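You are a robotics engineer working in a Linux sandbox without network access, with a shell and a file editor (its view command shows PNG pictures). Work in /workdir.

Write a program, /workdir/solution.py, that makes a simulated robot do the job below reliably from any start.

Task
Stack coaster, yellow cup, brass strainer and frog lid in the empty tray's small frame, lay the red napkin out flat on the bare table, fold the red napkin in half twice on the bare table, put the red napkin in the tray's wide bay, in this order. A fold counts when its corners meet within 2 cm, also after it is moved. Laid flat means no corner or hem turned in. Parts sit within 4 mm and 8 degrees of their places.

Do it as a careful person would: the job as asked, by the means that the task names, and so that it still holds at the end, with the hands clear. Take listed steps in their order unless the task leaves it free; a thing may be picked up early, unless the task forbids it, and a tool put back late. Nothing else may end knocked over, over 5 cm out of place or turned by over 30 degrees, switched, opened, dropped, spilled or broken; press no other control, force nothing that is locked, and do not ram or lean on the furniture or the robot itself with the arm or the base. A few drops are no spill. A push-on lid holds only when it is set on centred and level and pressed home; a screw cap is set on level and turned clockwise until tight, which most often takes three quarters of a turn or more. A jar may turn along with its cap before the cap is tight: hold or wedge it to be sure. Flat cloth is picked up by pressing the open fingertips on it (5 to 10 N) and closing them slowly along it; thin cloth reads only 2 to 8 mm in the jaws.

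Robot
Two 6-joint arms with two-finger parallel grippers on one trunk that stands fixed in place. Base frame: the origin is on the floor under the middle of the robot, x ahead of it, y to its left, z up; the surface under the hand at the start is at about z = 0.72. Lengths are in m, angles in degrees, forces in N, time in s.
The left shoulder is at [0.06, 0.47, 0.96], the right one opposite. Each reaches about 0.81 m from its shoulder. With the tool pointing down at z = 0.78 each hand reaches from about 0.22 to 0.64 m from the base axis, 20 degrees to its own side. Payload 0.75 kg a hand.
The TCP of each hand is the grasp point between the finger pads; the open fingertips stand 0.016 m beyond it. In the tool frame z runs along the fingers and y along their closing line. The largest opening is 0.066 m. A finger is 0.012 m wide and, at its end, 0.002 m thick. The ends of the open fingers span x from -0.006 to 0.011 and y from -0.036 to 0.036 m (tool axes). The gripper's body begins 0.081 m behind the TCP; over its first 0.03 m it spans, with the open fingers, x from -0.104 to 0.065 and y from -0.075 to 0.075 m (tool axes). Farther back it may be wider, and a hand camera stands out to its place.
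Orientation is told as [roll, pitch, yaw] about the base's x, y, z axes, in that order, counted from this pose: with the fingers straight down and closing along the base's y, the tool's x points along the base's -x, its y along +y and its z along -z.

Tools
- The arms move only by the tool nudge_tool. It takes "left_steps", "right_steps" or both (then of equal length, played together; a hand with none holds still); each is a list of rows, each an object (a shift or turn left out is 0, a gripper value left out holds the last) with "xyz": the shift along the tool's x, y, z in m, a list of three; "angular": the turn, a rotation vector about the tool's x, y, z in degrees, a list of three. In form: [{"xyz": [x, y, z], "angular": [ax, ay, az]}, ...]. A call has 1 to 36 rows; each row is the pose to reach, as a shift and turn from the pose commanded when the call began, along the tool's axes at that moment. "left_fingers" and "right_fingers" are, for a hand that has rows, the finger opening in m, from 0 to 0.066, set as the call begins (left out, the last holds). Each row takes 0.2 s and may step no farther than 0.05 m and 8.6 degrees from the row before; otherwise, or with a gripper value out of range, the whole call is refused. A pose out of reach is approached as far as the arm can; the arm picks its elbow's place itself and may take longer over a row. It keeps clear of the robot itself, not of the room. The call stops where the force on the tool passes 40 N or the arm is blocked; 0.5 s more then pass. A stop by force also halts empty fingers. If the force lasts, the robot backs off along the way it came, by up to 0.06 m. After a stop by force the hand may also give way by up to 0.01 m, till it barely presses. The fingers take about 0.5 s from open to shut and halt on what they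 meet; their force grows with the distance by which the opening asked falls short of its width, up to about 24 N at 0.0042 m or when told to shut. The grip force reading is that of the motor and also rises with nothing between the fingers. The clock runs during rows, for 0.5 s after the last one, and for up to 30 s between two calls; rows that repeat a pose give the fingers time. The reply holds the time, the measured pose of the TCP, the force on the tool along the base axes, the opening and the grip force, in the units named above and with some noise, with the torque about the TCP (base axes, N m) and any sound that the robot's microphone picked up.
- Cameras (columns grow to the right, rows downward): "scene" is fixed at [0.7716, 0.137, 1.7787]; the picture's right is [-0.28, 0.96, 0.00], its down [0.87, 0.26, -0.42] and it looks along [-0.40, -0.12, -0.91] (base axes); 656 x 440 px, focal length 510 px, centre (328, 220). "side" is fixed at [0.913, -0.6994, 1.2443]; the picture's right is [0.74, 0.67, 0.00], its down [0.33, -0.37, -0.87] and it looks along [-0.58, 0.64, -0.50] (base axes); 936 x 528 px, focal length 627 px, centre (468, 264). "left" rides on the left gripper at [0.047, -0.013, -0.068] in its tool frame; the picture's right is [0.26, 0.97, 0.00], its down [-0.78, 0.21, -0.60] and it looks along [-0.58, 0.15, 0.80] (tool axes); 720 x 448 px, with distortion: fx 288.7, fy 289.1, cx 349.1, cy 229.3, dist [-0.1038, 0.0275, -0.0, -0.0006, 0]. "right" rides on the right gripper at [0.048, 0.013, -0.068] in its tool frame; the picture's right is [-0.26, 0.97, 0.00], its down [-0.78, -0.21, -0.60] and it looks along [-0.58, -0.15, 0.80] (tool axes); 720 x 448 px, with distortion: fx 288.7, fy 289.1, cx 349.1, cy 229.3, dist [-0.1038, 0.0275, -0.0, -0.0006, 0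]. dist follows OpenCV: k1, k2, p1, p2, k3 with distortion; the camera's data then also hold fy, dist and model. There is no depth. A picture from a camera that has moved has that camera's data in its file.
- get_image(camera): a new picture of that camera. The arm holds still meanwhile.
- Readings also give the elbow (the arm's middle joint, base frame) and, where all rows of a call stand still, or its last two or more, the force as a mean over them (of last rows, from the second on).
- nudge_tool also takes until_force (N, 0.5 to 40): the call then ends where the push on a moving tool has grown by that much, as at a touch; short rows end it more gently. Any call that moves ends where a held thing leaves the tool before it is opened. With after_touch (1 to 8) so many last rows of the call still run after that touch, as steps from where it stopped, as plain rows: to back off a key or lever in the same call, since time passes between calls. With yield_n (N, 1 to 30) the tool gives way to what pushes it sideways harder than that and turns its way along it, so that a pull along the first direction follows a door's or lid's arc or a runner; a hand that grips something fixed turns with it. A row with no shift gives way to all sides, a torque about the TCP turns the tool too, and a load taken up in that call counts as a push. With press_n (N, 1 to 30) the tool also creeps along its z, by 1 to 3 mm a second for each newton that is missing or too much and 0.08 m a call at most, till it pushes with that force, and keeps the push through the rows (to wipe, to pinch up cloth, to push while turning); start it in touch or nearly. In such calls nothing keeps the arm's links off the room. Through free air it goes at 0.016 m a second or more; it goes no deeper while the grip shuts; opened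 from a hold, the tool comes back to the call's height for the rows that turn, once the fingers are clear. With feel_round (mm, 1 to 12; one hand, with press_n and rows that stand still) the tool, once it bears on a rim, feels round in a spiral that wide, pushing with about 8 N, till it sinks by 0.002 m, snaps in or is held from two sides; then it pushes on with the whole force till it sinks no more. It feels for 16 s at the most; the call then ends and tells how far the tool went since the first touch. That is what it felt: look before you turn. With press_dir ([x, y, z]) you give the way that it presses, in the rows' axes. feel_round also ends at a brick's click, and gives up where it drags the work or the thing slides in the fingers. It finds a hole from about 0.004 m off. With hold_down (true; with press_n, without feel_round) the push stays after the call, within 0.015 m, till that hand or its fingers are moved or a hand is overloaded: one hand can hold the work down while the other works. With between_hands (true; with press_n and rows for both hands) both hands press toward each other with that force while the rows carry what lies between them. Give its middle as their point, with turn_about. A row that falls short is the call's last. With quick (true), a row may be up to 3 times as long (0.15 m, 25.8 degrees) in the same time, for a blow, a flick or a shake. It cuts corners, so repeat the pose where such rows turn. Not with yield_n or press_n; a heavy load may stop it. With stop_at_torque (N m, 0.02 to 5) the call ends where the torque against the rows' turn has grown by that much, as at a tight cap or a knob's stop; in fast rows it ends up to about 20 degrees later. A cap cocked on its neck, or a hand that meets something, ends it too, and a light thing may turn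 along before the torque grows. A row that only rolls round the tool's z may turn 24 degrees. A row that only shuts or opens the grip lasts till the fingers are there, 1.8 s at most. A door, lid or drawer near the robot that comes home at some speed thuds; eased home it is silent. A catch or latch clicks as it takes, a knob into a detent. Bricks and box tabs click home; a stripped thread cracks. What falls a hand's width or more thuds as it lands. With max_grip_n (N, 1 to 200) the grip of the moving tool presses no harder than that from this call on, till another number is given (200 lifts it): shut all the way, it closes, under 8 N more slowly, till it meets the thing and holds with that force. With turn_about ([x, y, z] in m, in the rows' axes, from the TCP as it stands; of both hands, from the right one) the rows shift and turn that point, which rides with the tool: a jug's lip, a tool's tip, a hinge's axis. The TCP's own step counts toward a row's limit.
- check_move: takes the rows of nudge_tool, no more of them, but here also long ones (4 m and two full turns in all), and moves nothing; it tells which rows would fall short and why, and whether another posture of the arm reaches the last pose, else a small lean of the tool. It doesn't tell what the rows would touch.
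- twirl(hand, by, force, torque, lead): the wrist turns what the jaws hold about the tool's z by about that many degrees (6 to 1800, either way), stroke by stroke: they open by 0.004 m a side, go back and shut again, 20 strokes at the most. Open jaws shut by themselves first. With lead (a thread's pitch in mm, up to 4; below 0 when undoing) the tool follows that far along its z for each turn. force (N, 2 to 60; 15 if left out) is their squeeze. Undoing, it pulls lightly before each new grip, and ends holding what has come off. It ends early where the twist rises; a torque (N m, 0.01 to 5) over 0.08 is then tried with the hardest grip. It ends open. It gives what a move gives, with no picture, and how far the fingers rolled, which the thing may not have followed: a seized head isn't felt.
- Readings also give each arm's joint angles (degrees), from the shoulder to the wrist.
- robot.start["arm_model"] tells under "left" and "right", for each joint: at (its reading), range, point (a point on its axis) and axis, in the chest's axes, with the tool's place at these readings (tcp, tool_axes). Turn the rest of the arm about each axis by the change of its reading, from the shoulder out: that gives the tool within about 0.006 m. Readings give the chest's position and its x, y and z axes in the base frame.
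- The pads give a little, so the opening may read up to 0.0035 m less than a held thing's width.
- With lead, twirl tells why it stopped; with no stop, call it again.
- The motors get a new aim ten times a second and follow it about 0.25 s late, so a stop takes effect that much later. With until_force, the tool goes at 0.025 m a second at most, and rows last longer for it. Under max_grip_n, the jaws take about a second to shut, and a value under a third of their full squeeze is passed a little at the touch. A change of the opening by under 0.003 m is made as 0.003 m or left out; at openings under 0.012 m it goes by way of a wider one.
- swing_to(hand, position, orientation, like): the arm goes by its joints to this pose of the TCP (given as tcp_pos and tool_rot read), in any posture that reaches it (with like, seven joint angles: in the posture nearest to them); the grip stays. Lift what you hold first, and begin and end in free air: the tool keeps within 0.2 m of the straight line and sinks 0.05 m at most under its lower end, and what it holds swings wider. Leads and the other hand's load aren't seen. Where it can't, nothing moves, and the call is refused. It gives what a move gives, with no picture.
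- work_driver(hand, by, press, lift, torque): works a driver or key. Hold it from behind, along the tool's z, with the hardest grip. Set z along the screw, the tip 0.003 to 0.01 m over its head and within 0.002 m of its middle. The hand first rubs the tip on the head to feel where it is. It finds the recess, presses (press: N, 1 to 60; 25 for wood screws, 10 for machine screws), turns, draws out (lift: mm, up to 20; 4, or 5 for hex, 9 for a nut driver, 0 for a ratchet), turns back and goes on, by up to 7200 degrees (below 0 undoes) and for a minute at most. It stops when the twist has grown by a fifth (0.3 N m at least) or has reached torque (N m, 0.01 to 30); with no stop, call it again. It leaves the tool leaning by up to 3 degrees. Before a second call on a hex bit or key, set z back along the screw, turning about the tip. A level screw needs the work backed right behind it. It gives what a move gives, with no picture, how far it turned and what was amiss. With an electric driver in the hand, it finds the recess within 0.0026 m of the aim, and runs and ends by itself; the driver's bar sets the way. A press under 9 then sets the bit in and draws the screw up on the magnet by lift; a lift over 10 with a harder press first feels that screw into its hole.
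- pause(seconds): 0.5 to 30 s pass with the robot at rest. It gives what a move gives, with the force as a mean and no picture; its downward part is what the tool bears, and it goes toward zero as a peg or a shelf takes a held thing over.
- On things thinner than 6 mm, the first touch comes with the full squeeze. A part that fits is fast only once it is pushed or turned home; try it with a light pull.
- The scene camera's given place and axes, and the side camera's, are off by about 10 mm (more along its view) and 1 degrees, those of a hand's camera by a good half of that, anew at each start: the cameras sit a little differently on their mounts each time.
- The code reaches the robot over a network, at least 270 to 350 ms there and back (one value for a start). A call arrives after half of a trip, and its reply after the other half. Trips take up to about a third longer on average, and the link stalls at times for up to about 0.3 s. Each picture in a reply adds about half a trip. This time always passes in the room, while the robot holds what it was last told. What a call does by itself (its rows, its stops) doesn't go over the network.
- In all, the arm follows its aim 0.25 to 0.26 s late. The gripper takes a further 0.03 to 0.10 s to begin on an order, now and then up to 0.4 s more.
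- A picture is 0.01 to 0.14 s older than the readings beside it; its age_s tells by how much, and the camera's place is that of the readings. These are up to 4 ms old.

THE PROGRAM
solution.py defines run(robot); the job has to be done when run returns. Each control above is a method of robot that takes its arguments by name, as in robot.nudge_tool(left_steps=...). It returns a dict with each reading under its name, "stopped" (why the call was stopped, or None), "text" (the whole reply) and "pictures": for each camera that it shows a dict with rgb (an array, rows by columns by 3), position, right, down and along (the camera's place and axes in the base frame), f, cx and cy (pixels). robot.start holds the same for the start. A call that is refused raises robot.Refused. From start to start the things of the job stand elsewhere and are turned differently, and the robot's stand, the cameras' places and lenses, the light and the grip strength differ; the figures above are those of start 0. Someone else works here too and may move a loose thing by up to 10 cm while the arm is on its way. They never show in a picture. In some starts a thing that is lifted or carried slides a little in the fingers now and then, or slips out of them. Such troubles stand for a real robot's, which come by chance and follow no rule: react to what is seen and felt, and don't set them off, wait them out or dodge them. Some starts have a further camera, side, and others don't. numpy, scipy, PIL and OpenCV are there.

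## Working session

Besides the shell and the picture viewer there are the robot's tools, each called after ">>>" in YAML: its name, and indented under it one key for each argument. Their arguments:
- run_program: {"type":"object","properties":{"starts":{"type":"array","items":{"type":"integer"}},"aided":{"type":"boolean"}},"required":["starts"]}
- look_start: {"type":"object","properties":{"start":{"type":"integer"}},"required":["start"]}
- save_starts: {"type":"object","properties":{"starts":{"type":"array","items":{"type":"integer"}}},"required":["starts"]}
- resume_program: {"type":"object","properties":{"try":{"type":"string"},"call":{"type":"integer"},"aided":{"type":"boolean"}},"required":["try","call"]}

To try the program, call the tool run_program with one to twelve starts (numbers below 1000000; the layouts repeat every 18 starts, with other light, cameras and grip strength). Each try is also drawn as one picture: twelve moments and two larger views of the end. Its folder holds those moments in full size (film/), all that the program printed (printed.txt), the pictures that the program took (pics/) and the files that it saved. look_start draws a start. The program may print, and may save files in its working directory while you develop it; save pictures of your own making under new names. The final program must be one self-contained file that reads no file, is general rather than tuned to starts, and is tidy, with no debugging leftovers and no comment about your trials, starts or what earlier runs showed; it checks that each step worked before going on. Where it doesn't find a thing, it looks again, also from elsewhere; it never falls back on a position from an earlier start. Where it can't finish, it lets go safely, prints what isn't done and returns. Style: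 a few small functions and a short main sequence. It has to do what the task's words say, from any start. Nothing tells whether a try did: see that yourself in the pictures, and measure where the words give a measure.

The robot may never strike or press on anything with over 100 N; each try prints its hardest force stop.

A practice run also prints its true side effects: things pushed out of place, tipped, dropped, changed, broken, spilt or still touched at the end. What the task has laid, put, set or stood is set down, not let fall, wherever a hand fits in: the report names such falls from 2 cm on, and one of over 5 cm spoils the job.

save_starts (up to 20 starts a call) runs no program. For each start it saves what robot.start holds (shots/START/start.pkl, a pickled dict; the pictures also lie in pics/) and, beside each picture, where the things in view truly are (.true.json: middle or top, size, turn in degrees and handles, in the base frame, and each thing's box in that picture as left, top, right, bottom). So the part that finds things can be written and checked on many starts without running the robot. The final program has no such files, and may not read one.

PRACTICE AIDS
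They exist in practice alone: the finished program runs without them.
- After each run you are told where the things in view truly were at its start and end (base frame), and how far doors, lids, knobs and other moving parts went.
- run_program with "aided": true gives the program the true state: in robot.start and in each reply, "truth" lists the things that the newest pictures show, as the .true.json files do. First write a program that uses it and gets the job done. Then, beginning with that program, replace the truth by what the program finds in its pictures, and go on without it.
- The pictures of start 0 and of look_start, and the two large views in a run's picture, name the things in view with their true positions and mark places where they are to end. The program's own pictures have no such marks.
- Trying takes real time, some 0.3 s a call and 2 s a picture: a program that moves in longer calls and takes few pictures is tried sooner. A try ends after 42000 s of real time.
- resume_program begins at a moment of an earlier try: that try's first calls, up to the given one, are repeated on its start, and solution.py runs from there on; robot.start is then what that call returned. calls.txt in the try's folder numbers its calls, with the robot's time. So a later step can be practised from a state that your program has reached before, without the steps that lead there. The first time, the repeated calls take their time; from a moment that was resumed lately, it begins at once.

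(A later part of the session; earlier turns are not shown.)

>>> run_program:
  starts: [18,19,20,21,23,24,25,27,28,30,34,35]
  aided: true

```text
start 18: the program ran to its end; ended at 318 s after 168 calls; force stops 0; side effects: guest napkin is still touched; picture: runs/123_start18/film.png
truly, at the start (base frame, m): wooden coaster middle [0.597, 0.286, 0.728], turned 164.0 degrees; yellow guest cup middle [0.587, 0.156, 0.745], turned 103.0 degrees; brass strainer middle [0.428, 0.124, 0.736], turned 94.0 degrees; frog lid middle [0.366, 0.035, 0.737], turned -45.0 degrees; red napkin middle [0.399, -0.296, 0.738], its own corners [[0.318, -0.228, 0.749], [0.323, -0.365, 0.748], [0.481, -0.365, 0.725], [0.466, -0.215, 0.73]], 31% lying open; bare table top [0.493, 0.04, 0.72], turned -90.0 degrees; tray's wide bay top [0.385, 0.364, 0.726], turned -90.0 degrees; bamboo dish middle [0.401, -0.297, 0.731], turned -86.0 degrees; guest tray middle [0.385, 0.32, 0.728], turned -90.0 degrees
truly, at the end (base frame, m): wooden coaster middle [0.385, 0.225, 0.734], turned -91.0 degrees; yellow guest cup middle [0.385, 0.224, 0.765], turned 100.0 degrees; brass strainer middle [0.386, 0.224, 0.784], turned 100.0 degrees; frog lid middle [0.385, 0.223, 0.811], turned 5.0 degrees; red napkin middle [0.404, -0.017, 0.731], its own corners [[0.465, 0.025, 0.724], [0.284, 0.013, 0.721], [0.294, -0.109, 0.728], [0.522, -0.044, 0.726]], 42% lying open; bare table top [0.493, 0.04, 0.72], turned -90.0 degrees; tray's wide bay top [0.385, 0.364, 0.726], turned -90.0 degrees; bamboo dish middle [0.402, -0.297, 0.731], turned -86.0 degrees; moss-glazed tasting cup middle [0.799, -0.031, 0.754], turned 150.0 degrees; wooden tea tray middle [0.815, 0.015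, 0.73], turned -91.0 degrees; black tasting cup middle [0.824, -0.13, 0.756], turned 125.0 degrees; pitted tasting cup middle [0.827, 0.057, 0.756], turned 175.0 degrees; white-rimmed tasting cup middle [0.795, 0.153, 0.754], turned -160.0 degrees; guest tray middle [0.385, 0.32, 0.728], turned -90.0 degrees; tea serving jug middle [0.813, -0.269, 0.764], turned -130.0 degrees; tea scale tare button middle [0.924, -0.005, 0.739], slid to -0.0 (shut 0.0, open 0.002)
truly, parts that move: tea scale tare button slides from 0 (shut) to 2 (open) mm: -0 at the start, -0 to -0 on the way, -0 at the end

start 19: the program ran to its end; ended at 393 s after 235 calls; force stops 0; side effects: guest napkin is still touched; picture: runs/123_start19/film.png
truly, at the start (base frame, m): wooden coaster middle [0.575, 0.3, 0.728], turned -81.0 degrees; yellow guest cup middle [0.564, 0.192, 0.745], turned -87.0 degrees; brass strainer middle [0.48, 0.098, 0.736], turned -136.0 degrees; frog lid middle [0.374, 0.106, 0.737], turned -177.0 degrees; red napkin middle [0.407, -0.265, 0.738], its own corners [[0.317, -0.209, 0.749], [0.343, -0.345, 0.748], [0.499, -0.321, 0.725], [0.462, -0.175, 0.73]], 31% lying open; bare table top [0.493, 0.04, 0.72], turned -90.0 degrees; tray's wide bay top [0.385, 0.364, 0.726], turned -90.0 degrees; bamboo dish middle [0.41, -0.265, 0.731], turned -77.0 degrees; guest tray middle [0.385, 0.32, 0.728], turned -90.0 degrees; spare wooden slat middle [0.692, 0.385, 0.886], turned -90.0 degrees; white tea cup middle [0.702, 0.458, 0.872], turned 145.0 degrees; two-frog rock figurine middle [0.781, 0.422, 0.823], turned -90.0 degrees
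truly, at the end (base frame, m): wooden coaster middle [0.387, 0.223, 0.734], turned -90.0 degrees; yellow guest cup middle [0.388, 0.223, 0.765], turned -94.0 degrees; brass strainer middle [0.387, 0.222, 0.784], turned -140.0 degrees; frog lid middle [0.386, 0.221, 0.811], turned -124.0 degrees; red napkin middle [0.385, 0.053, 0.732], its own corners [[0.395, 0.088, 0.727], [0.276, 0.1, 0.721], [0.235, 0.039, 0.72], [0.46, -0.068, 0.733]], 43% lying open; bare table top [0.493, 0.04, 0.72], turned -90.0 degrees; tray's wide bay top [0.387, 0.361, 0.726], turned -90.0 degrees; guest tray middle [0.387, 0.317, 0.728], turned -90.0 degrees; bamboo dish middle [0.41, -0.265, 0.731], turned -77.0 degrees

start 20: the program ran to its end; ended at 496 s after 301 calls; force stops 0; side effects: none; picture: runs/123_start20/film.png
truly, at the start (base frame, m): wooden coaster middle [0.743, 0.305, 0.728], turned 52.0 degrees; yellow guest cup middle [0.667, 0.168, 0.745], turned 4.0 degrees; brass strainer middle [0.491, 0.064, 0.736], turned -88.0 degrees; frog lid middle [0.484, 0.175, 0.737], turned -159.0 degrees; red napkin middle [0.527, -0.272, 0.738], its own corners [[0.443, -0.208, 0.749], [0.455, -0.345, 0.748], [0.613, -0.337, 0.725], [0.591, -0.188, 0.73]], 31% lying open; bare table top [0.593, 0.09, 0.72], turned -90.0 degrees; tray's wide bay top [0.485, 0.414, 0.726], turned -90.0 degrees; guest tray middle [0.485, 0.37, 0.728], turned -90.0 degrees; bamboo dish middle [0.53, -0.273, 0.731], turned -83.0 degrees; spare wooden slat middle [0.791, 0.435, 0.886], turned -90.0 degrees; white tea cup middle [0.802, 0.508, 0.872], turned 145.0 degrees; purple-banded tea cup middle [0.765, 0.585, 0.876], turned 171.0 degrees
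truly, at the end (base frame, m): wooden coaster middle [0.485, 0.274, 0.734], turned -90.0 degrees; yellow guest cup middle [0.488, 0.274, 0.767], turned -24.0 degrees; brass strainer middle [0.484, 0.274, 0.786], turned -35.0 degrees; frog lid middle [0.484, 0.175, 0.737], turned -159.0 degrees; red napkin middle [0.527, -0.272, 0.738], its own corners [[0.443, -0.208, 0.749], [0.455, -0.345, 0.748], [0.613, -0.337, 0.725], [0.591, -0.188, 0.73]], 31% lying open; bare table top [0.593, 0.09, 0.72], turned -90.0 degrees; tray's wide bay top [0.485, 0.414, 0.726], turned -90.0 degrees; guest tray middle [0.485, 0.37, 0.728], turned -90.0 degrees; spare wooden slat middle [0.792, 0.435, 0.886], turned -90.0 degrees; white tea cup middle [0.802, 0.508, 0.872], turned 145.0 degrees; purple-banded tea cup middle [0.765, 0.585, 0.876], turned 171.0 degrees
truly, parts that move: tea scale tare button slides from 0 (shut) to 2 (open) mm: -0 at the start, -0 to -0 on the way, -0 at the end

start 21: the program ran to its end; ended at 625 s after 323 calls; force stops 0; side effects: none; picture: runs/123_start21/film.png
truly, at the start (base frame, m): wooden coaster middle [0.629, 0.334, 0.728], turned -34.0 degrees; yellow guest cup middle [0.627, 0.224, 0.745], turned -83.0 degrees; brass strainer middle [0.566, 0.04, 0.736], turned 46.0 degrees; frog lid middle [0.452, 0.105, 0.737], turned -124.0 degrees; red napkin middle [0.468, -0.21, 0.738], its own corners [[0.384, -0.147, 0.749], [0.396, -0.284, 0.748], [0.555, -0.275, 0.725], [0.531, -0.126, 0.73]], 31% lying open; bare table top [0.543, 0.09, 0.72], turned -90.0 degrees; tray's wide bay top [0.435, 0.414, 0.726], turned -90.0 degrees; guest tray middle [0.435, 0.37, 0.728], turned -90.0 degrees; bamboo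 dish middle [0.471, -0.211, 0.731], turned -82.0 degrees; spare wooden slat middle [0.742, 0.435, 0.886], turned -90.0 degrees; white tea cup middle [0.752, 0.508, 0.872], turned 145.0 degrees; purple-banded tea cup middle [0.715, 0.585, 0.876], turned 171.0 degrees; white-rimmed tasting cup middle [0.845, 0.203, 0.754], turned -160.0 degrees
truly, at the end (base frame, m): wooden coaster middle [0.434, 0.275, 0.734], turned 90.0 degrees; yellow guest cup middle [0.434, 0.274, 0.765], turned -56.0 degrees; brass strainer middle [0.434, 0.275, 0.784], turned 98.0 degrees; frog lid middle [0.434, 0.276, 0.811], turned -67.0 degrees; red napkin middle [0.379, 0.023, 0.729], its own corners [[0.385, -0.065, 0.74], [0.543, 0.056, 0.723], [0.318, 0.195, 0.721], [0.367, -0.053, 0.722]], 56% lying open; bare table top [0.543, 0.09, 0.72], turned -90.0 degrees; tray's wide bay top [0.435, 0.414, 0.726], turned -90.0 degrees; guest tray middle [0.435, 0.37, 0.728], turned -90.0 degrees; bamboo dish middle [0.471, -0.211, 0.731], turned -82.0 degrees

start 23: the program ran to its end; ended at 539 s after 281 calls; force stops 0; side effects: none; picture: runs/123_start23/film.png
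truly, at the start (base frame, m): wooden coaster middle [0.535, 0.364, 0.728], turned 7.0 degrees; yellow guest cup middle [0.655, 0.22, 0.745], turned 102.0 degrees; brass strainer middle [0.438, 0.171, 0.736], turned 28.0 degrees; frog lid middle [0.332, 0.219, 0.737], turned -62.0 degrees; red napkin middle [0.416, -0.261, 0.738], its own corners [[0.35, -0.178, 0.749], [0.328, -0.314, 0.748], [0.483, -0.345, 0.725], [0.498, -0.195, 0.73]], 31% lying open; bare table top [0.493, 0.14, 0.72], turned -90.0 degrees; tray's wide bay top [0.385, 0.464, 0.726], turned -90.0 degrees; guest tray middle [0.385, 0.42, 0.728], turned -90.0 degrees; bamboo dish middle [0.419, -0.262, 0.731], turned -97.0 degrees; spare wooden slat middle [0.691, 0.485, 0.886], turned -90.0 degrees; white tea cup middle [0.702, 0.558, 0.872], turned 145.0 degrees
truly, at the end (base frame, m): wooden coaster middle [0.385, 0.321, 0.734], turned 90.0 degrees; yellow guest cup middle [0.385, 0.321, 0.765], turned 47.0 degrees; brass strainer middle [0.385, 0.322, 0.784], turned 42.0 degrees; frog lid middle [0.385, 0.322, 0.811], turned 5.0 degrees; red napkin middle [0.419, 0.034, 0.724], its own corners [[0.481, -0.106, 0.721], [0.278, 0.081, 0.722], [0.277, 0.068, 0.735], [0.468, -0.101, 0.721]], 50% lying open; bare table top [0.493, 0.14, 0.72], turned -90.0 degrees; tray's wide bay top [0.386, 0.459, 0.726], turned -90.0 degrees; bamboo dish middle [0.419, -0.262, 0.731], turned -97.0 degrees; guest tray middle [0.386, 0.415, 0.728], turned -90.0 degrees; moss-glazed tasting cup middle [0.799, 0.069, 0.754], turned 150.0 degrees; white-rimmed tasting cup middle [0.795, 0.253, 0.754], turned -160.0 degrees; wooden tea tray middle [0.815, 0.115, 0.73], turned -91.0 degrees
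truly, parts that move: tea scale tare button slides from 0 (shut) to 2 (open) mm: -0 at the start, -0 to -0 on the way, -0 at the end

start 24: the program ran to its end; ended at 609 s after 313 calls; force stops 0; side effects: none; picture: runs/123_start24/film.png
truly, at the start (base frame, m): wooden coaster middle [0.521, 0.301, 0.728], turned -104.0 degrees; yellow guest cup middle [0.517, 0.064, 0.745], turned 151.0 degrees; brass strainer middle [0.365, 0.107, 0.736], turned -150.0 degrees; frog lid middle [0.296, 0.016, 0.737], turned 139.0 degrees; red napkin middle [0.418, -0.284, 0.738], its own corners [[0.331, -0.224, 0.749], [0.35, -0.361, 0.748], [0.507, -0.345, 0.725], [0.477, -0.197, 0.73]], 31% lying open; bare table top [0.443, 0.04, 0.72], turned -90.0 degrees; tray's wide bay top [0.335, 0.364, 0.726], turned -90.0 degrees; bamboo dish middle [0.421, -0.285, 0.731], turned -80.0 degrees; guest tray middle [0.335, 0.32, 0.728], turned -90.0 degrees; spare wooden slat middle [0.642, 0.385, 0.886], turned -90.0 degrees
truly, at the end (base frame, m): wooden coaster middle [0.336, 0.225, 0.734], turned -90.0 degrees; yellow guest cup middle [0.336, 0.226, 0.765], turned 128.0 degrees; brass strainer middle [0.336, 0.227, 0.784], turned -142.0 degrees; frog lid middle [0.336, 0.227, 0.811], turned 116.0 degrees; red napkin middle [0.383, 0.004, 0.732], its own corners [[0.365, -0.023, 0.722], [0.444, 0.019, 0.721], [0.298, -0.038, 0.721], [0.283, -0.048, 0.723]], 28% lying open; bare table top [0.443, 0.04, 0.72], turned -90.0 degrees; tray's wide bay top [0.335, 0.362, 0.726], turned -90.0 degrees; bamboo dish middle [0.421, -0.285, 0.731], turned -80.0 degrees; moss-glazed tasting cup middle [0.749, -0.031, 0.754], turned 150.0 degrees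; wooden tea tray middle [0.765, 0.015, 0.73], turned -91.0 degrees; guest tray middle [0.335, 0.318, 0.728], turned -90.0 degrees; pitted tasting cup middle [0.777, 0.057, 0.756], turned 175.0 degrees; white-rimmed tasting cup middle [0.745, 0.153, 0.754], turned -160.0 degrees; black tasting cup middle [0.774, -0.13, 0.756], turned 125.0 degrees; tea serving jug middle [0.763, -0.269, 0.764], turned -130.0 degrees; spare wooden slat middle [0.642, 0.385, 0.886], turned -90.0 degrees
truly, parts that move: tea scale tare button slides from 0 (shut) to 2 (open) mm: -0 at the start, -0 to -0 on the way, -0 at the end

start 25: the program ran to its end; ended at 285 s after 169 calls; force stops 0; side effects: none; picture: runs/123_start25/film.png
truly, at the start (base frame, m): wooden coaster middle [0.594, 0.277, 0.728], turned -64.0 degrees; yellow guest cup middle [0.617, 0.148, 0.745], turned 167.0 degrees; brass strainer middle [0.501, 0.061, 0.736], turned 85.0 degrees; frog lid middle [0.324, 0.02, 0.737], turned 76.0 degrees; red napkin middle [0.499, -0.266, 0.738], its own corners [[0.482, -0.162, 0.749], [0.396, -0.269, 0.748], [0.516, -0.373, 0.725], [0.603, -0.25, 0.73]], 31% lying open; bare table top [0.493, 0.04, 0.72], turned -90.0 degrees; tray's wide bay top [0.385, 0.364, 0.726], turned -90.0 degrees; guest tray middle [0.385, 0.32, 0.728], turned -90.0 degrees; spare wooden slat middle [0.692, 0.385, 0.886], turned -90.0 degrees; bamboo dish middle [0.5, -0.269, 0.731], turned -127.0 degrees
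truly, at the end (base frame, m): wooden coaster middle [0.389, 0.223, 0.734], turned -90.0 degrees; yellow guest cup middle [0.388, 0.224, 0.765], turned -162.0 degrees; brass strainer middle [0.388, 0.226, 0.784], turned 104.0 degrees; frog lid middle [0.324, 0.02, 0.737], turned 76.0 degrees; red napkin middle [0.499, -0.266, 0.738], its own corners [[0.482, -0.162, 0.749], [0.396, -0.269, 0.748], [0.516, -0.373, 0.725], [0.603, -0.25, 0.73]], 31% lying open; bare table top [0.493, 0.04, 0.72], turned -90.0 degrees; tray's wide bay top [0.387, 0.363, 0.726], turned -90.0 degrees; guest tray middle [0.387, 0.319, 0.728], turned -90.0 degrees; bamboo dish middle [0.5, -0.269, 0.731], turned -127.0 degrees
truly, parts that move: tea scale tare button slides from 0 (shut) to 2 (open) mm: -0 at the start, -0 to -0 on the way, -0 at the end

start 27: the program ran to its end; ended at 347 s after 182 calls; force stops 0; side effects: none; picture: runs/123_start27/film.png
truly, at the start (base frame, m): wooden coaster middle [0.688, 0.188, 0.728], turned -2.0 degrees; yellow guest cup middle [0.61, -0.067, 0.745], turned -25.0 degrees; brass strainer middle [0.486, -0.085, 0.736], turned -78.0 degrees; frog lid middle [0.357, -0.051, 0.737], turned 148.0 degrees; red napkin middle [0.455, -0.385, 0.738], its own corners [[0.391, -0.301, 0.749], [0.366, -0.436, 0.748], [0.521, -0.471, 0.725], [0.539, -0.322, 0.73]], 32% lying open; bare table top [0.493, -0.06, 0.72], turned -90.0 degrees; tray's wide bay top [0.385, 0.264, 0.726], turned -90.0 degrees; bamboo dish middle [0.458, -0.387, 0.731], turned -98.0 degrees; purple-banded tea cup middle [0.665, 0.435, 0.876], turned 171.0 degrees; wood-grain tea cup middle [0.711, 0.513, 0.87], turned 170.0 degrees; loop-handled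 frog bowl middle [0.711, 0.583, 0.835], turned -167.0 degrees; koi mug middle [0.752, 0.474, 0.896], turned 145.0 degrees
truly, at the end (base frame, m): wooden coaster middle [0.386, 0.125, 0.734], turned 91.0 degrees; yellow guest cup middle [0.356, 0.165, 0.761], turned 28.0 degrees; brass strainer middle [0.486, -0.085, 0.736], turned -78.0 degrees; frog lid middle [0.357, -0.051, 0.737], turned 148.0 degrees; red napkin middle [0.455, -0.385, 0.738], its own corners [[0.391, -0.301, 0.749], [0.366, -0.436, 0.748], [0.521, -0.471, 0.725], [0.539, -0.322, 0.73]], 32% lying open; bare table top [0.493, -0.06, 0.72], turned -90.0 degrees; tray's wide bay top [0.385, 0.263, 0.726], turned -90.0 degrees; guest tray middle [0.385, 0.219, 0.728], turned -90.0 degrees; bamboo dish middle [0.458, -0.387, 0.731], turned -98.0 degrees
truly, parts that move: tea scale tare button slides from 0 (shut) to 2 (open) mm: -0 at the start, -0 to -0 on the way, -0 at the end

start 28: the program ran to its end; ended at 313 s after 172 calls; force stops 0; side effects: guest lid is still touched; guest napkin is still touched; picture: runs/123_start28/film.png
truly, at the start (base frame, m): wooden coaster middle [0.609, 0.159, 0.728], turned -112.0 degrees; yellow guest cup middle [0.548, 0.054, 0.745], turned -56.0 degrees; brass strainer middle [0.45, -0.07, 0.736], turned -137.0 degrees; frog lid middle [0.358, -0.062, 0.737], turned 112.0 degrees; red napkin middle [0.438, -0.402, 0.738], its own corners [[0.39, -0.308, 0.749], [0.342, -0.437, 0.748], [0.489, -0.497, 0.725], [0.532, -0.353, 0.73]], 31% lying open; bare table top [0.493, -0.06, 0.72], turned -90.0 degrees; tray's wide bay top [0.385, 0.264, 0.726], turned -90.0 degrees; guest tray middle [0.385, 0.22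, 0.728], turned -90.0 degrees; bamboo dish middle [0.441, -0.404, 0.731], turned -108.0 degrees; spare wooden slat middle [0.691, 0.285, 0.886], turned -90.0 degrees
truly, at the end (base frame, m): wooden coaster middle [0.385, 0.126, 0.734], turned -90.0 degrees; yellow guest cup middle [0.385, 0.128, 0.765], turned -30.0 degrees; brass strainer middle [0.385, 0.13, 0.784], turned -167.0 degrees; frog lid middle [0.386, 0.131, 0.811], turned 160.0 degrees; red napkin middle [0.405, -0.051, 0.731], its own corners [[0.461, -0.055, 0.72], [0.321, 0.035, 0.721], [0.25, -0.088, 0.721], [0.47, -0.169, 0.729]], 48% lying open; bare table top [0.493, -0.06, 0.72], turned -90.0 degrees; tray's wide bay top [0.385, 0.264, 0.726], turned -90.0 degrees; guest tray middle [0.385, 0.22, 0.728], turned -90.0 degrees; spare wooden slat middle [0.692, 0.285, 0.886], turned -90.0 degrees; bamboo dish middle [0.441, -0.404, 0.731], turned -108.0 degrees; white-rimmed tasting cup middle [0.795, 0.053, 0.754], turned -160.0 degrees

start 30: the program ran to its end; ended at 645 s after 324 calls; force stops 2, the hardest at 65 N; side effects: none; picture: runs/123_start30/film.png
truly, at the start (base frame, m): wooden coaster middle [0.642, 0.348, 0.728], turned 148.0 degrees; yellow guest cup middle [0.649, 0.216, 0.745], turned 34.0 degrees; brass strainer middle [0.412, 0.226, 0.736], turned 47.0 degrees; frog lid middle [0.557, 0.168, 0.737], turned 86.0 degrees; red napkin middle [0.606, -0.19, 0.738], its own corners [[0.508, -0.15, 0.749], [0.556, -0.28, 0.748], [0.706, -0.231, 0.725], [0.646, -0.093, 0.73]], 32% lying open; bare table top [0.593, 0.14, 0.72], turned -90.0 degrees; tray's wide bay top [0.485, 0.464, 0.726], turned -90.0 degrees; guest tray middle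 [0.485, 0.42, 0.728], turned -90.0 degrees; bamboo dish middle [0.609, -0.19, 0.731], turned -68.0 degrees
truly, at the end (base frame, m): wooden coaster middle [0.485, 0.327, 0.734], turned -90.0 degrees; yellow guest cup middle [0.486, 0.327, 0.765], turned 0.0 degrees; brass strainer middle [0.486, 0.328, 0.784], turned 59.0 degrees; frog lid middle [0.486, 0.328, 0.811], turned 105.0 degrees; red napkin middle [0.602, -0.191, 0.736], its own corners [[0.506, -0.149, 0.75], [0.557, -0.282, 0.748], [0.708, -0.231, 0.729], [0.648, -0.093, 0.728]], 32% lying open; bare table top [0.593, 0.14, 0.72], turned -90.0 degrees; tray's wide bay top [0.485, 0.466, 0.726], turned -90.0 degrees; bamboo dish middle [0.609, -0.19, 0.731], turned -68.0 degrees; box lid middle [0.72, -0.43, 0.806], turned -85.0 degrees; gift box middle [0.72, -0.43, 0.768], turned -85.0 degrees; tea serving jug middle [0.913, -0.169, 0.764], turned -130.0 degrees; black tasting cup middle [0.924, -0.03, 0.756], turned 125.0 degrees; moss-glazed tasting cup middle [0.899, 0.069, 0.754], turned 150.0 degrees; slop bowl middle [0.93, -0.35, 0.755], turned -90.0 degrees; wooden tea tray middle [0.915, 0.115, 0.73], turned -91.0 degrees

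start 34: the program ran to its end; ended at 407 s after 243 calls; force stops 0; side effects: none; picture: runs/123_start34/film.png
truly, at the start (base frame, m): wooden coaster middle [0.504, 0.226, 0.728], turned 80.0 degrees; yellow guest cup middle [0.518, -0.031, 0.745], turned -127.0 degrees; brass strainer middle [0.461, 0.059, 0.736], turned -8.0 degrees; frog lid middle [0.292, 0.017, 0.737], turned 68.0 degrees; red napkin middle [0.444, -0.344, 0.738], its own corners [[0.369, -0.27, 0.749], [0.364, -0.408, 0.748], [0.522, -0.419, 0.725], [0.518, -0.268, 0.73]], 31% lying open; bare table top [0.443, -0.01, 0.72], turned -90.0 degrees; tray's wide bay top [0.335, 0.314, 0.726], turned -90.0 degrees; bamboo dish middle [0.447, -0.345, 0.731], turned -90.0 degrees; guest tray middle [0.335, 0.27, 0.728], turned -90.0 degrees; spare wooden slat middle [0.641, 0.335, 0.886], turned -90.0 degrees; moss-glazed tasting cup middle [0.749, -0.081, 0.754], turned 150.0 degrees
truly, at the end (base frame, m): wooden coaster middle [0.335, 0.174, 0.734], turned -90.0 degrees; yellow guest cup middle [0.518, -0.031, 0.745], turned -127.0 degrees; brass strainer middle [0.461, 0.059, 0.736], turned -8.0 degrees; frog lid middle [0.292, 0.017, 0.737], turned 68.0 degrees; red napkin middle [0.444, -0.344, 0.738], its own corners [[0.369, -0.27, 0.749], [0.364, -0.408, 0.748], [0.522, -0.419, 0.725], [0.518, -0.268, 0.73]], 31% lying open; bare table top [0.443, -0.01, 0.72], turned -90.0 degrees; tray's wide bay top [0.336, 0.314, 0.726], turned -90.0 degrees; guest tray middle [0.336, 0.27, 0.728], turned -90.0 degrees; spare wooden slat middle [0.642, 0.335, 0.886], turned -90.0 degrees; white tea cup middle [0.652, 0.408, 0.872], turned 145.0 degrees; bamboo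 dish middle [0.447, -0.345, 0.731], turned -90.0 degrees; purple-banded tea cup middle [0.615, 0.485, 0.876], turned 171.0 degrees; white-rimmed tasting cup middle [0.745, 0.103, 0.754], turned -160.0 degrees

start 35: the program ran to its end; ended at 658 s after 331 calls; force stops 0; side effects: none; picture: runs/123_start35/film.png
truly, at the start (base frame, m): wooden coaster middle [0.534, 0.303, 0.728], turned 107.0 degrees; yellow guest cup middle [0.534, 0.176, 0.745], turned 163.0 degrees; brass strainer middle [0.458, 0.067, 0.736], turned 55.0 degrees; frog lid middle [0.287, 0.162, 0.737], turned -83.0 degrees; red napkin middle [0.323, -0.311, 0.738], its own corners [[0.264, -0.223, 0.749], [0.231, -0.357, 0.748], [0.383, -0.4, 0.725], [0.41, -0.252, 0.73]], 31% lying open; bare table top [0.443, 0.09, 0.72], turned -90.0 degrees; tray's wide bay top [0.335, 0.414, 0.726], turned -90.0 degrees; spare wooden slat middle [0.642, 0.435, 0.886], turned -90.0 degrees; white tea cup middle [0.652, 0.508, 0.872], turned 145.0 degrees; guest tray middle [0.335, 0.37, 0.728], turned -90.0 degrees; purple-banded tea cup middle [0.615, 0.585, 0.876], turned 171.0 degrees; bamboo dish middle [0.325, -0.312, 0.731], turned -102.0 degrees; two-frog rock figurine middle [0.731, 0.473, 0.823], turned -90.0 degrees; wide white-rimmed tea cup middle [0.71, 0.532, 0.838], turned -176.0 degrees; frog tomato figurine middle [0.725, 0.546, 0.873], turned -143.0 degrees; rose-glazed tea cup middle [0.68, 0.586, 0.837], turned -135.0 degrees
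truly, at the end (base frame, m): wooden coaster middle [0.337, 0.272, 0.734], turned 91.0 degrees; yellow guest cup middle [0.336, 0.27, 0.765], turned 158.0 degrees; brass strainer middle [0.336, 0.269, 0.784], turned 61.0 degrees; frog lid middle [0.336, 0.269, 0.811], turned -41.0 degrees; red napkin middle [0.416, -0.002, 0.733], its own corners [[0.4, -0.012, 0.732], [0.3, 0.093, 0.724], [0.354, 0.016, 0.721], [0.403, -0.046, 0.725]], 32% lying open; bare table top [0.443, 0.09, 0.72], turned -90.0 degrees; tray's wide bay top [0.336, 0.41, 0.726], turned -90.0 degrees; moss-glazed tasting cup middle [0.749, 0.019, 0.754], turned 150.0 degrees; bamboo dish middle [0.326, -0.312, 0.731], turned -102.0 degrees; wooden tea tray middle [0.765, 0.065, 0.73], turned -91.0 degrees; black tasting cup middle [0.774, -0.08, 0.756], turned 125.0 degrees; pitted tasting cup middle [0.777, 0.107, 0.756], turned 175.0 degrees; white-rimmed tasting cup middle [0.745, 0.203, 0.754], turned -160.0 degrees; guest tray middle [0.336, 0.366, 0.728], turned -90.0 degrees; tea serving jug middle [0.763, -0.219, 0.764], turned -130.0 degrees; tea scale tare button middle [0.874, 0.045, 0.739], slid to -0.0 (shut 0.0, open 0.002)
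truly, parts that move: tea scale tare button slides from 0 (shut) to 2 (open) mm: -0 at the start, -0 to -0 on the way, -0 at the end
```

```bash
cd /workdir; for s in 20 25 27 34; do echo == $s; grep -E "^RES|stopped|out of reach|Error" runs/123_start$s/dev.txt | cut -c1-150 | tail -7; done; for s in 18 19 28; do echo == $s; grep -E "^RES" runs/123_start$s/dev.txt | cut -c1-230 | tail -8; done
```

```text
== 20
RES P {'fin': 1}
RES Trouble the strainer does not sit in its place
== 25
RES P {'fin': 1}
RES Trouble cannot find the strainer
== 27
#84 t=178.0 rt=180 3 {} r:[0.5738, -0.0392, 0.7742][1.3, -38.8, 39.9] F[-4.5, -3.9, 3.1] w0.0659  ['right hand out of reach, approached as far as the 
#90 t=192.5 rt=191 27 {'right_fingers': 0.066} r:[0.2193, -0.1787, 0.964][3.5, -7.6, 63.7] F[3.7, 6.6, -1.3] w0.0659  ['right hand out of reach, appro
#103 t=216.9 rt=217 4 {} r:[0.3366, 0.1411, 0.8079][2.0, -39.1, 65.3] F[-5.7, -9.8, 2.0] w0.0532  ['right hand out of reach, approached as far as the 
#112 t=228.9 rt=233 13 {} r:[0.3303, 0.14, 0.7897][1.3, -41.4, 65.8] F[1.7, 0.5, -4.0] w0.0532  ['right hand out of reach, approached as far as the ar
#117 t=237.2 rt=243 4 {} r:[0.3313, 0.1434, 0.7931][1.1, -42.1, 66.0] F[4.3, 7.3, -7.6] w0.0532  ['right hand out of reach, approached as far as the a
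#132 t=269.7 rt=277 26 {'right_fingers': 0.066} r:[0.1786, -0.1268, 0.9625][3.6, -6.2, 74.2] F[3.2, 7.3, -1.0] w0.0659  ['right hand out of reach, app
RES Trouble the cup does not sit in its place
== 34
RES P {'fin': 0}
RES Trouble the coaster does not sit in its place
== 18
RES  overview area 0.031 tips [(2, [1, 1], 47), (3, [-5, 0], -175), (3, [-10, 31], -167)] (0.44, 0.768)
RES  close [('l', 2, [-3, 1, 2], 47)]
RES  sweep True [('l', 0.0021, 'hd67 t20>-113', [5, -5, 4], [[12, -4, 10]])]
RES  close [('r', 3, [-7, 31, -3], 157)]
RES STRAIN 13.2 ['hd-171 t16>61']
RES sweep Trouble no clear way for the arms
RES lay_out Trouble no clear way for the arms
RES Trouble no clear way for the arms
== 19
RES heap [[110, 53, 7], [-17, -2, 1], [-25, -73, 1], [186, -78, 13]] (0.4, 0.759)
RES  overview area 0.028 tips [(3, [-1, -1], 117), (3, [23, 82], 175), (1, [29, 90], -68), (2, [3, 0], 33)] (0.4, 0.759)
RES  close [('l', 1, [32, 90, 2], -68)]
RES  sweep True [('l', 0.0025, 'hd-68 t10>-68', [1, -5, 0], [])]
RES STRAIN 7.1 ['hd33 t5>-147']
RES close_ups Trouble no clear way for the arms
RES lay_out Trouble no clear way for the arms
RES Trouble no clear way for the arms
== 28
RES heap [[179, 5, 1], [5, 3, 1], [-1, -32, 1], [179, -74, 28]] (0.33, 0.764)
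RES  overview area 0.022 tips [(3, [-7, 4], 76), (3, [-7, 4], 76), (0, [48, 7], -151), (1, [13, 63], -50), (2, [5, -2], 9), (2, [5, -2], 9)] (0.33, 0.764)
RES  close [('l', 1, [14, 66, 2], -57)]
RES  sweep True [('l', 0.002, 'hd-50 t10>-50', [5, -2, -1], [[-9, -40, 2]])]
RES STRAIN 9.9 ['hd9 t5>-171']
RES close_ups Trouble no clear way for the arms
RES lay_out Trouble no clear way for the arms
RES Trouble no clear way for the arms
```

```bash
cd /workdir && python3 tmp/sc.py 123 "18 19 21 23 24 28 35" "2" stacked 300
```

```text
(no output)
```

View /workdir/tmp/v.png

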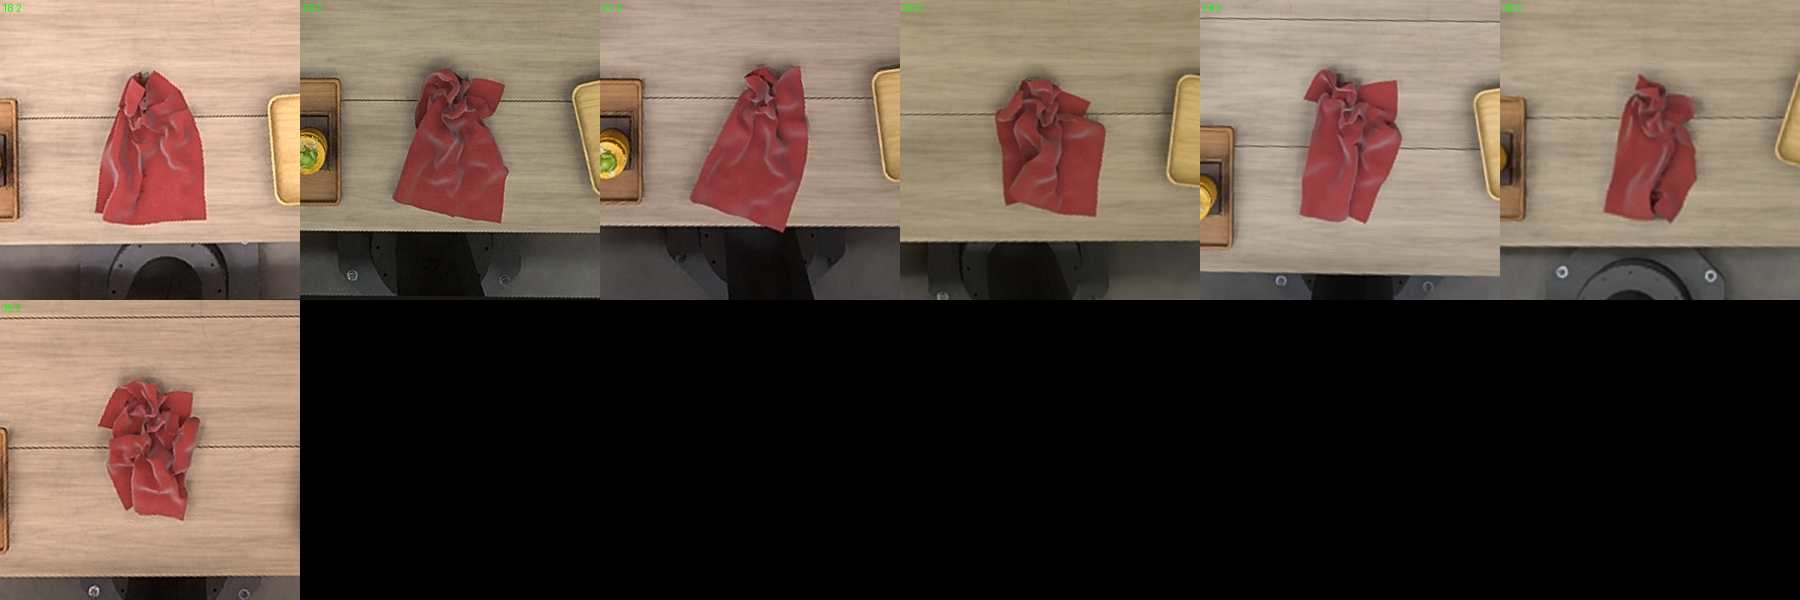

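```bash
cd /workdir && for s in 18 19 21 23 24 28 30 35; do echo == $s; grep -E "^RES (heap|spread| sweep|Trouble|laid|F1|F2|final)" runs/123_start$s/dev.txt | cut -c1-170 | head -7; done; grep -E "stopped in" runs/123_start30/dev.txt | cut -c1-330
```

```text
== 18
RES final [([0, -1, 0], 0), ([0, -2, 0], 0), ([1, -2, 0], 0), ([0, -3, 1], 0)]
RES heap [[177, 38, 3], [-2, 24, 1], [-2, -98, 1], [234, -19, 5]] (0.44, 0.768)
RES  sweep True [('l', 0.0021, 'hd67 t20>-113', [5, -5, 4], [[12, -4, 10]])]
RES Trouble no clear way for the arms
== 19
RES final [([0, 0, 0], 0), ([1, 0, 0], 0), ([0, -1, 0], 0), ([-1, -2, 1], 0)]
RES heap [[110, 53, 7], [-17, -2, 1], [-25, -73, 1], [186, -78, 13]] (0.4, 0.759)
RES  sweep True [('l', 0.0025, 'hd-68 t10>-68', [1, -5, 0], [])]
RES Trouble no clear way for the arms
== 21
RES final [([-1, -1, 0], 0), ([-1, -2, 0], 0), ([-1, -1, 0], 0), ([-1, 0, 1], 0)]
RES heap [[148, 11, 1], [35, 39, 1], [-41, -40, 1], [218, -65, 12]] (0.43, 0.758)
RES  sweep True [('l', 0.0023, 'hd-60 t10>-60', [2, -7, -3], [[-40, -8, 6]])]
RES heap [[112, 19, 2], [19, -10, 1], [15, -31, 1], [127, -78, 2]] (0.28, 0.764)
RES  sweep True [('l', 0.0021, 'hd30 t10>30', [1, -5, -3], [[4, 3, -1], [18, 1, -4]])]
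RES  sweep True [('r', 0.0025, 'hd68 t30>68', [3, 6, 0], [])]
RES spread (array([217., 263., 252.,  88.]), array([267., 287.])) (0.58, 0.765)
== 23
RES final [([-1, 0, 0], 0), ([-1, 0, 0], 0), ([-1, 1, 0], 0), ([-1, 1, 1], 0)]
RES heap [[148, 25, 2], [15, 52, 6], [-4, -89, 1], [176, -82, 4]] (0.39, 0.765)
RES  sweep True [('l', 0.0024, 'hd-35 t10>-35', [0, -6, 1], [[18, -5, -13]])]
RES  sweep True [('l', 0.0019, 'hd8 t10>8', [1, -1, 0], [[19, 0, -3]])]
RES  sweep True [('r', 0.0018, 'hd-243 t25>117', [3, -1, -2], [[17, -1, -15]])]
RES spread (array([274., 258., 253., 262.]), array([366., 375.])) (0.87, 0.75)
RES laid [264, 248, 265, 268] [369, 370] true [275. 268. 255. 268.] [375. 378.] (0.92, 0.737) [[3, -4], [1, 3], [-2, 0], [-1, -7]]
== 24
RES final [([1, 0, 0], 0), ([0, 0, 0], 0), ([0, -1, 0], 0), ([-1, -1, 1], 0)]
RES heap [[182, 78, 4], [43, 67, 1], [-12, -22, 1], [214, -67, 4]] (0.39, 0.762)
RES  sweep True [('l', 0.01, 'hd-50 t10>-50', [-4, -9, 0], [[-16, 21, 5]])]
RES  sweep True [('l', 0.0015, 'hd16 t10>-164', [-1, 0, 0], [[15, 0, -12]])]
RES  sweep True [('r', 0.0018, 'hd-218 t5>-38', [0, 1, 0], [[6, -3, -20]])]
RES spread (array([237., 218., 254., 255.]), array([364., 315.])) (0.82, 0.754)
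RES  sweep True [('l', 0.0016, 'hd-26 t10>-26', [-2, -8, 0], [[16, 0, -2]])]
== 28
RES final [([0, 0, 0], 0), ([0, 1, 0], 0), ([-2, 1, 0], 0), ([-1, 1, 1], 0)]
RES heap [[179, 5, 1], [5, 3, 1], [-1, -32, 1], [179, -74, 28]] (0.33, 0.764)
RES  sweep True [('l', 0.002, 'hd-50 t10>-50', [5, -2, -1], [[-9, -40, 2]])]
RES Trouble no clear way for the arms
== 30
RES final [([0, -1, 0], 0), ([1, -1, 0], 0), ([1, 0, 0], 0), ([1, 0, 1], 0)]
RES heap [[125, -246, 29], [173, -376, 28], [323, -327, 5], [263, -189, 10]] (0.32, 0.766)
RES heap [[125, -246, 29], [173, -376, 28], [323, -327, 5], [263, -189, 10]] (0.32, 0.766)
RES heap [[122, -246, 29], [174, -377, 28], [324, -327, 7], [264, -189, 8]] (0.32, 0.765)
RES heap [[122, -246, 29], [174, -377, 28], [324, -327, 7], [264, -189, 8]] (0.32, 0.765)
RES heap [[122, -246, 29], [174, -377, 28], [324, -327, 7], [264, -189, 8]] (0.32, 0.765)
RES heap [[123, -245, 30], [174, -378, 28], [325, -327, 9], [265, -189, 8]] (0.32, 0.765)
== 35
RES final [([1, 0, 0], 0), ([0, -2, 0], 0), ([0, -3, 0], 0), ([0, -3, 1], 0)]
RES heap [[151, 89, 5], [21, 47, 2], [21, -35, 1], [202, -56, 13]] (0.33, 0.759)
RES  sweep True [('l', 0.003, 'hd-36 t10>-36', [6, -4, 2], [[22, -6, -7]])]
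RES  sweep True [('l', 0.0024, 'hd-24 t10>-24', [3, -3, 0], [[13, 1, -2]])]
RES  sweep True [('l', 0.0022, 'hd-40 t5>-40', [2, -8, 1], [[16, 0, -4]])]
RES  sweep True [('r', 0.0016, 'hd-243 t15>117', [4, 6, 0], [[16, -28, -3]])]
RES spread (array([252.,  51., 243., 126.]), array([223., 289.])) (0.45, 0.763)
#233 t=432.4 rt=434 5 {} r:[0.605, -0.1532, 0.7734][-5.4, -24.6, 100.9] F[3.6, 1.7, 1.4] w0.0456 stopped in row 3 (right hand): the force on the tool passed its limit at 65 N (the readings are from after the stop); the commanded pose is now the measured one ['stopped in row 3 (right hand): the force on the tool passed its limit 
#285 t=556.9 rt=513 5 {} r:[0.6066, -0.1553, 0.7788][-5.1, -23.7, 100.9] F[6.7, 2.0, 0.8] w0.0452 stopped in row 3 (right hand): the force on the tool passed its limit at 64 N (the readings are from after the stop); the commanded pose is now the measured one ['stopped in row 3 (right hand): the force on the tool passed its limit
```

```bash
cd /workdir && for r in 113_start0 114_start0 115_start0 116_start0 117_start17 118_start10; do echo $r; grep -E "^RES (Q|d |draw|[a-z] )" runs/$r/dev.txt | cut -c1-200 | tail -3; done; tail -22 runs/118_start10/solution.py; python3 tmp/sc.py x "113_start0 114_start0 115_start0 116_start0 117_start17 118_start10" "-1" none 300
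```

```text
113_start0
RES a [[-71, 149, 2], [-87, 5, 29], [71, -39, 5], [8, 110, 1]]
RES b [[-64, 243, 4], [-106, 82, 17], [96, 50, 1], [16, 212, 1]]
RES c [[-87, 363, 4], [-118, 208, 1], [123, 172, 1], [27, 327, 1]]
114_start0
RES a [[-56, 204, 10], [-75, -29, 12], [67, -25, 5], [13, 192, 43]]
RES b [[-49, 319, 14], [-88, 83, 23], [108, 85, 10], [24, 304, 48]]
RES c [[-86, 433, 3], [-81, 176, 1], [129, 182, 1], [100, 387, 10]]
115_start0
RES a [[-25, 20, -101], [-98, -150, -67], [61, -169, -97], [-6, 36, -40]]
RES b [[-41, 24, -92], [-101, -134, -94], [71, -187, -95], [6, 51, -24]]
RES c [[-19, 416, 4], [-75, 262, 13], [93, 193, 1], [79, 402, 4]]
116_start0
RES a [[-35, 38, -74], [-90, -114, -82], [54, -131, -88], [-5, 37, -51]]
RES b [[-28, 54, -67], [-105, -107, -86], [87, -129, -86], [1, 56, -32]]
RES c [[-21, 443, 1], [-83, 274, 1], [104, 236, 1], [21, 413, 10]]
117_start17
RES a [[-46, 41, -93], [-111, -166, -80], [34, -190, -89], [-1, 38, -41]]
RES b [[-50, 81, -76], [-121, -179, -87], [77, -197, -87], [13, 53, -23]]
RES c [[-2, 506, 2], [-70, 236, 1], [133, 224, 1], [87, 452, 5]]
118_start10
RES a [[-1, 21, -98], [-98, -138, -69], [56, -181, -89], [0, 47, -30]]
RES b [[12, 57, -88], [-88, -162, -67], [79, -179, -92], [11, 55, -12]]
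RES c [[-20, 485, 1], [-104, 260, 23], [68, 237, 1], [35, 438, 3]]
def run(robot):
    P.update(popq())
    R,rig,tag,X=begin(robot,P.get('force')); arm=rig.right
    try:
        px,py=P['pick']; hd=DISH.yaw+P.get('hd',90)
        spot=apply(DISH.pose,[px,py,.008])
        goal=rig.ease([{arm:hand_pose(spot,hd)}],LEVEL,.04)[0][0]
        rig.travel(lifted(goal,.07),grip=P.get('w',.04),max_grip_n=200)
        rig.lower(goal,hover=.035,within=.002); rig.press(arm,7,4); rig.look(arm); rig.press(arm,7,1,grip=0); rig.look(arm)
        log('RES pinch',arm.width,mm(arm.tip-spot))
        x=max(rig.room.edge+P.get('x',.18),DISH.place[0]-.05)
        end=at_height([x,min(TRAY.place[1]-P.get('y',.2),arm.shoulder[1]+np.sqrt(.68**2-(x-arm.shoulder[0])**2))],.01)
        start=arm.tip; h=P.get('h',.055)
        bk=np.array([0,P.get('back',.03),0])
        rig.steer(lifted(now([arm]),h-.005),{arm:hand_pose(at_height(.7*start+.3*end,h),90,10)},speed=.1,free=False); log('RES a',mm(tc()-arm.tip))
        rig.steer({arm:hand_pose(at_height(end,h),90,30)},speed=.1,free=False); log('RES b',mm(tc()-arm.tip))
        rig.steer({arm:hand_pose(end-bk+[0,0,.003],90,30)},speed=.08,free=False)
        rig.stay([arm],grip=.04); rig.steer(lifted(now([arm]),.08),give=FREE)
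        overview(rig); log('RES c',mm(tc(False)-DISH.place))
    except Trouble as e: log('RES Trouble',e); tc()
    except Exception: log('RES Error',traceback.format_exc()[-600:])
    dump(R)
```

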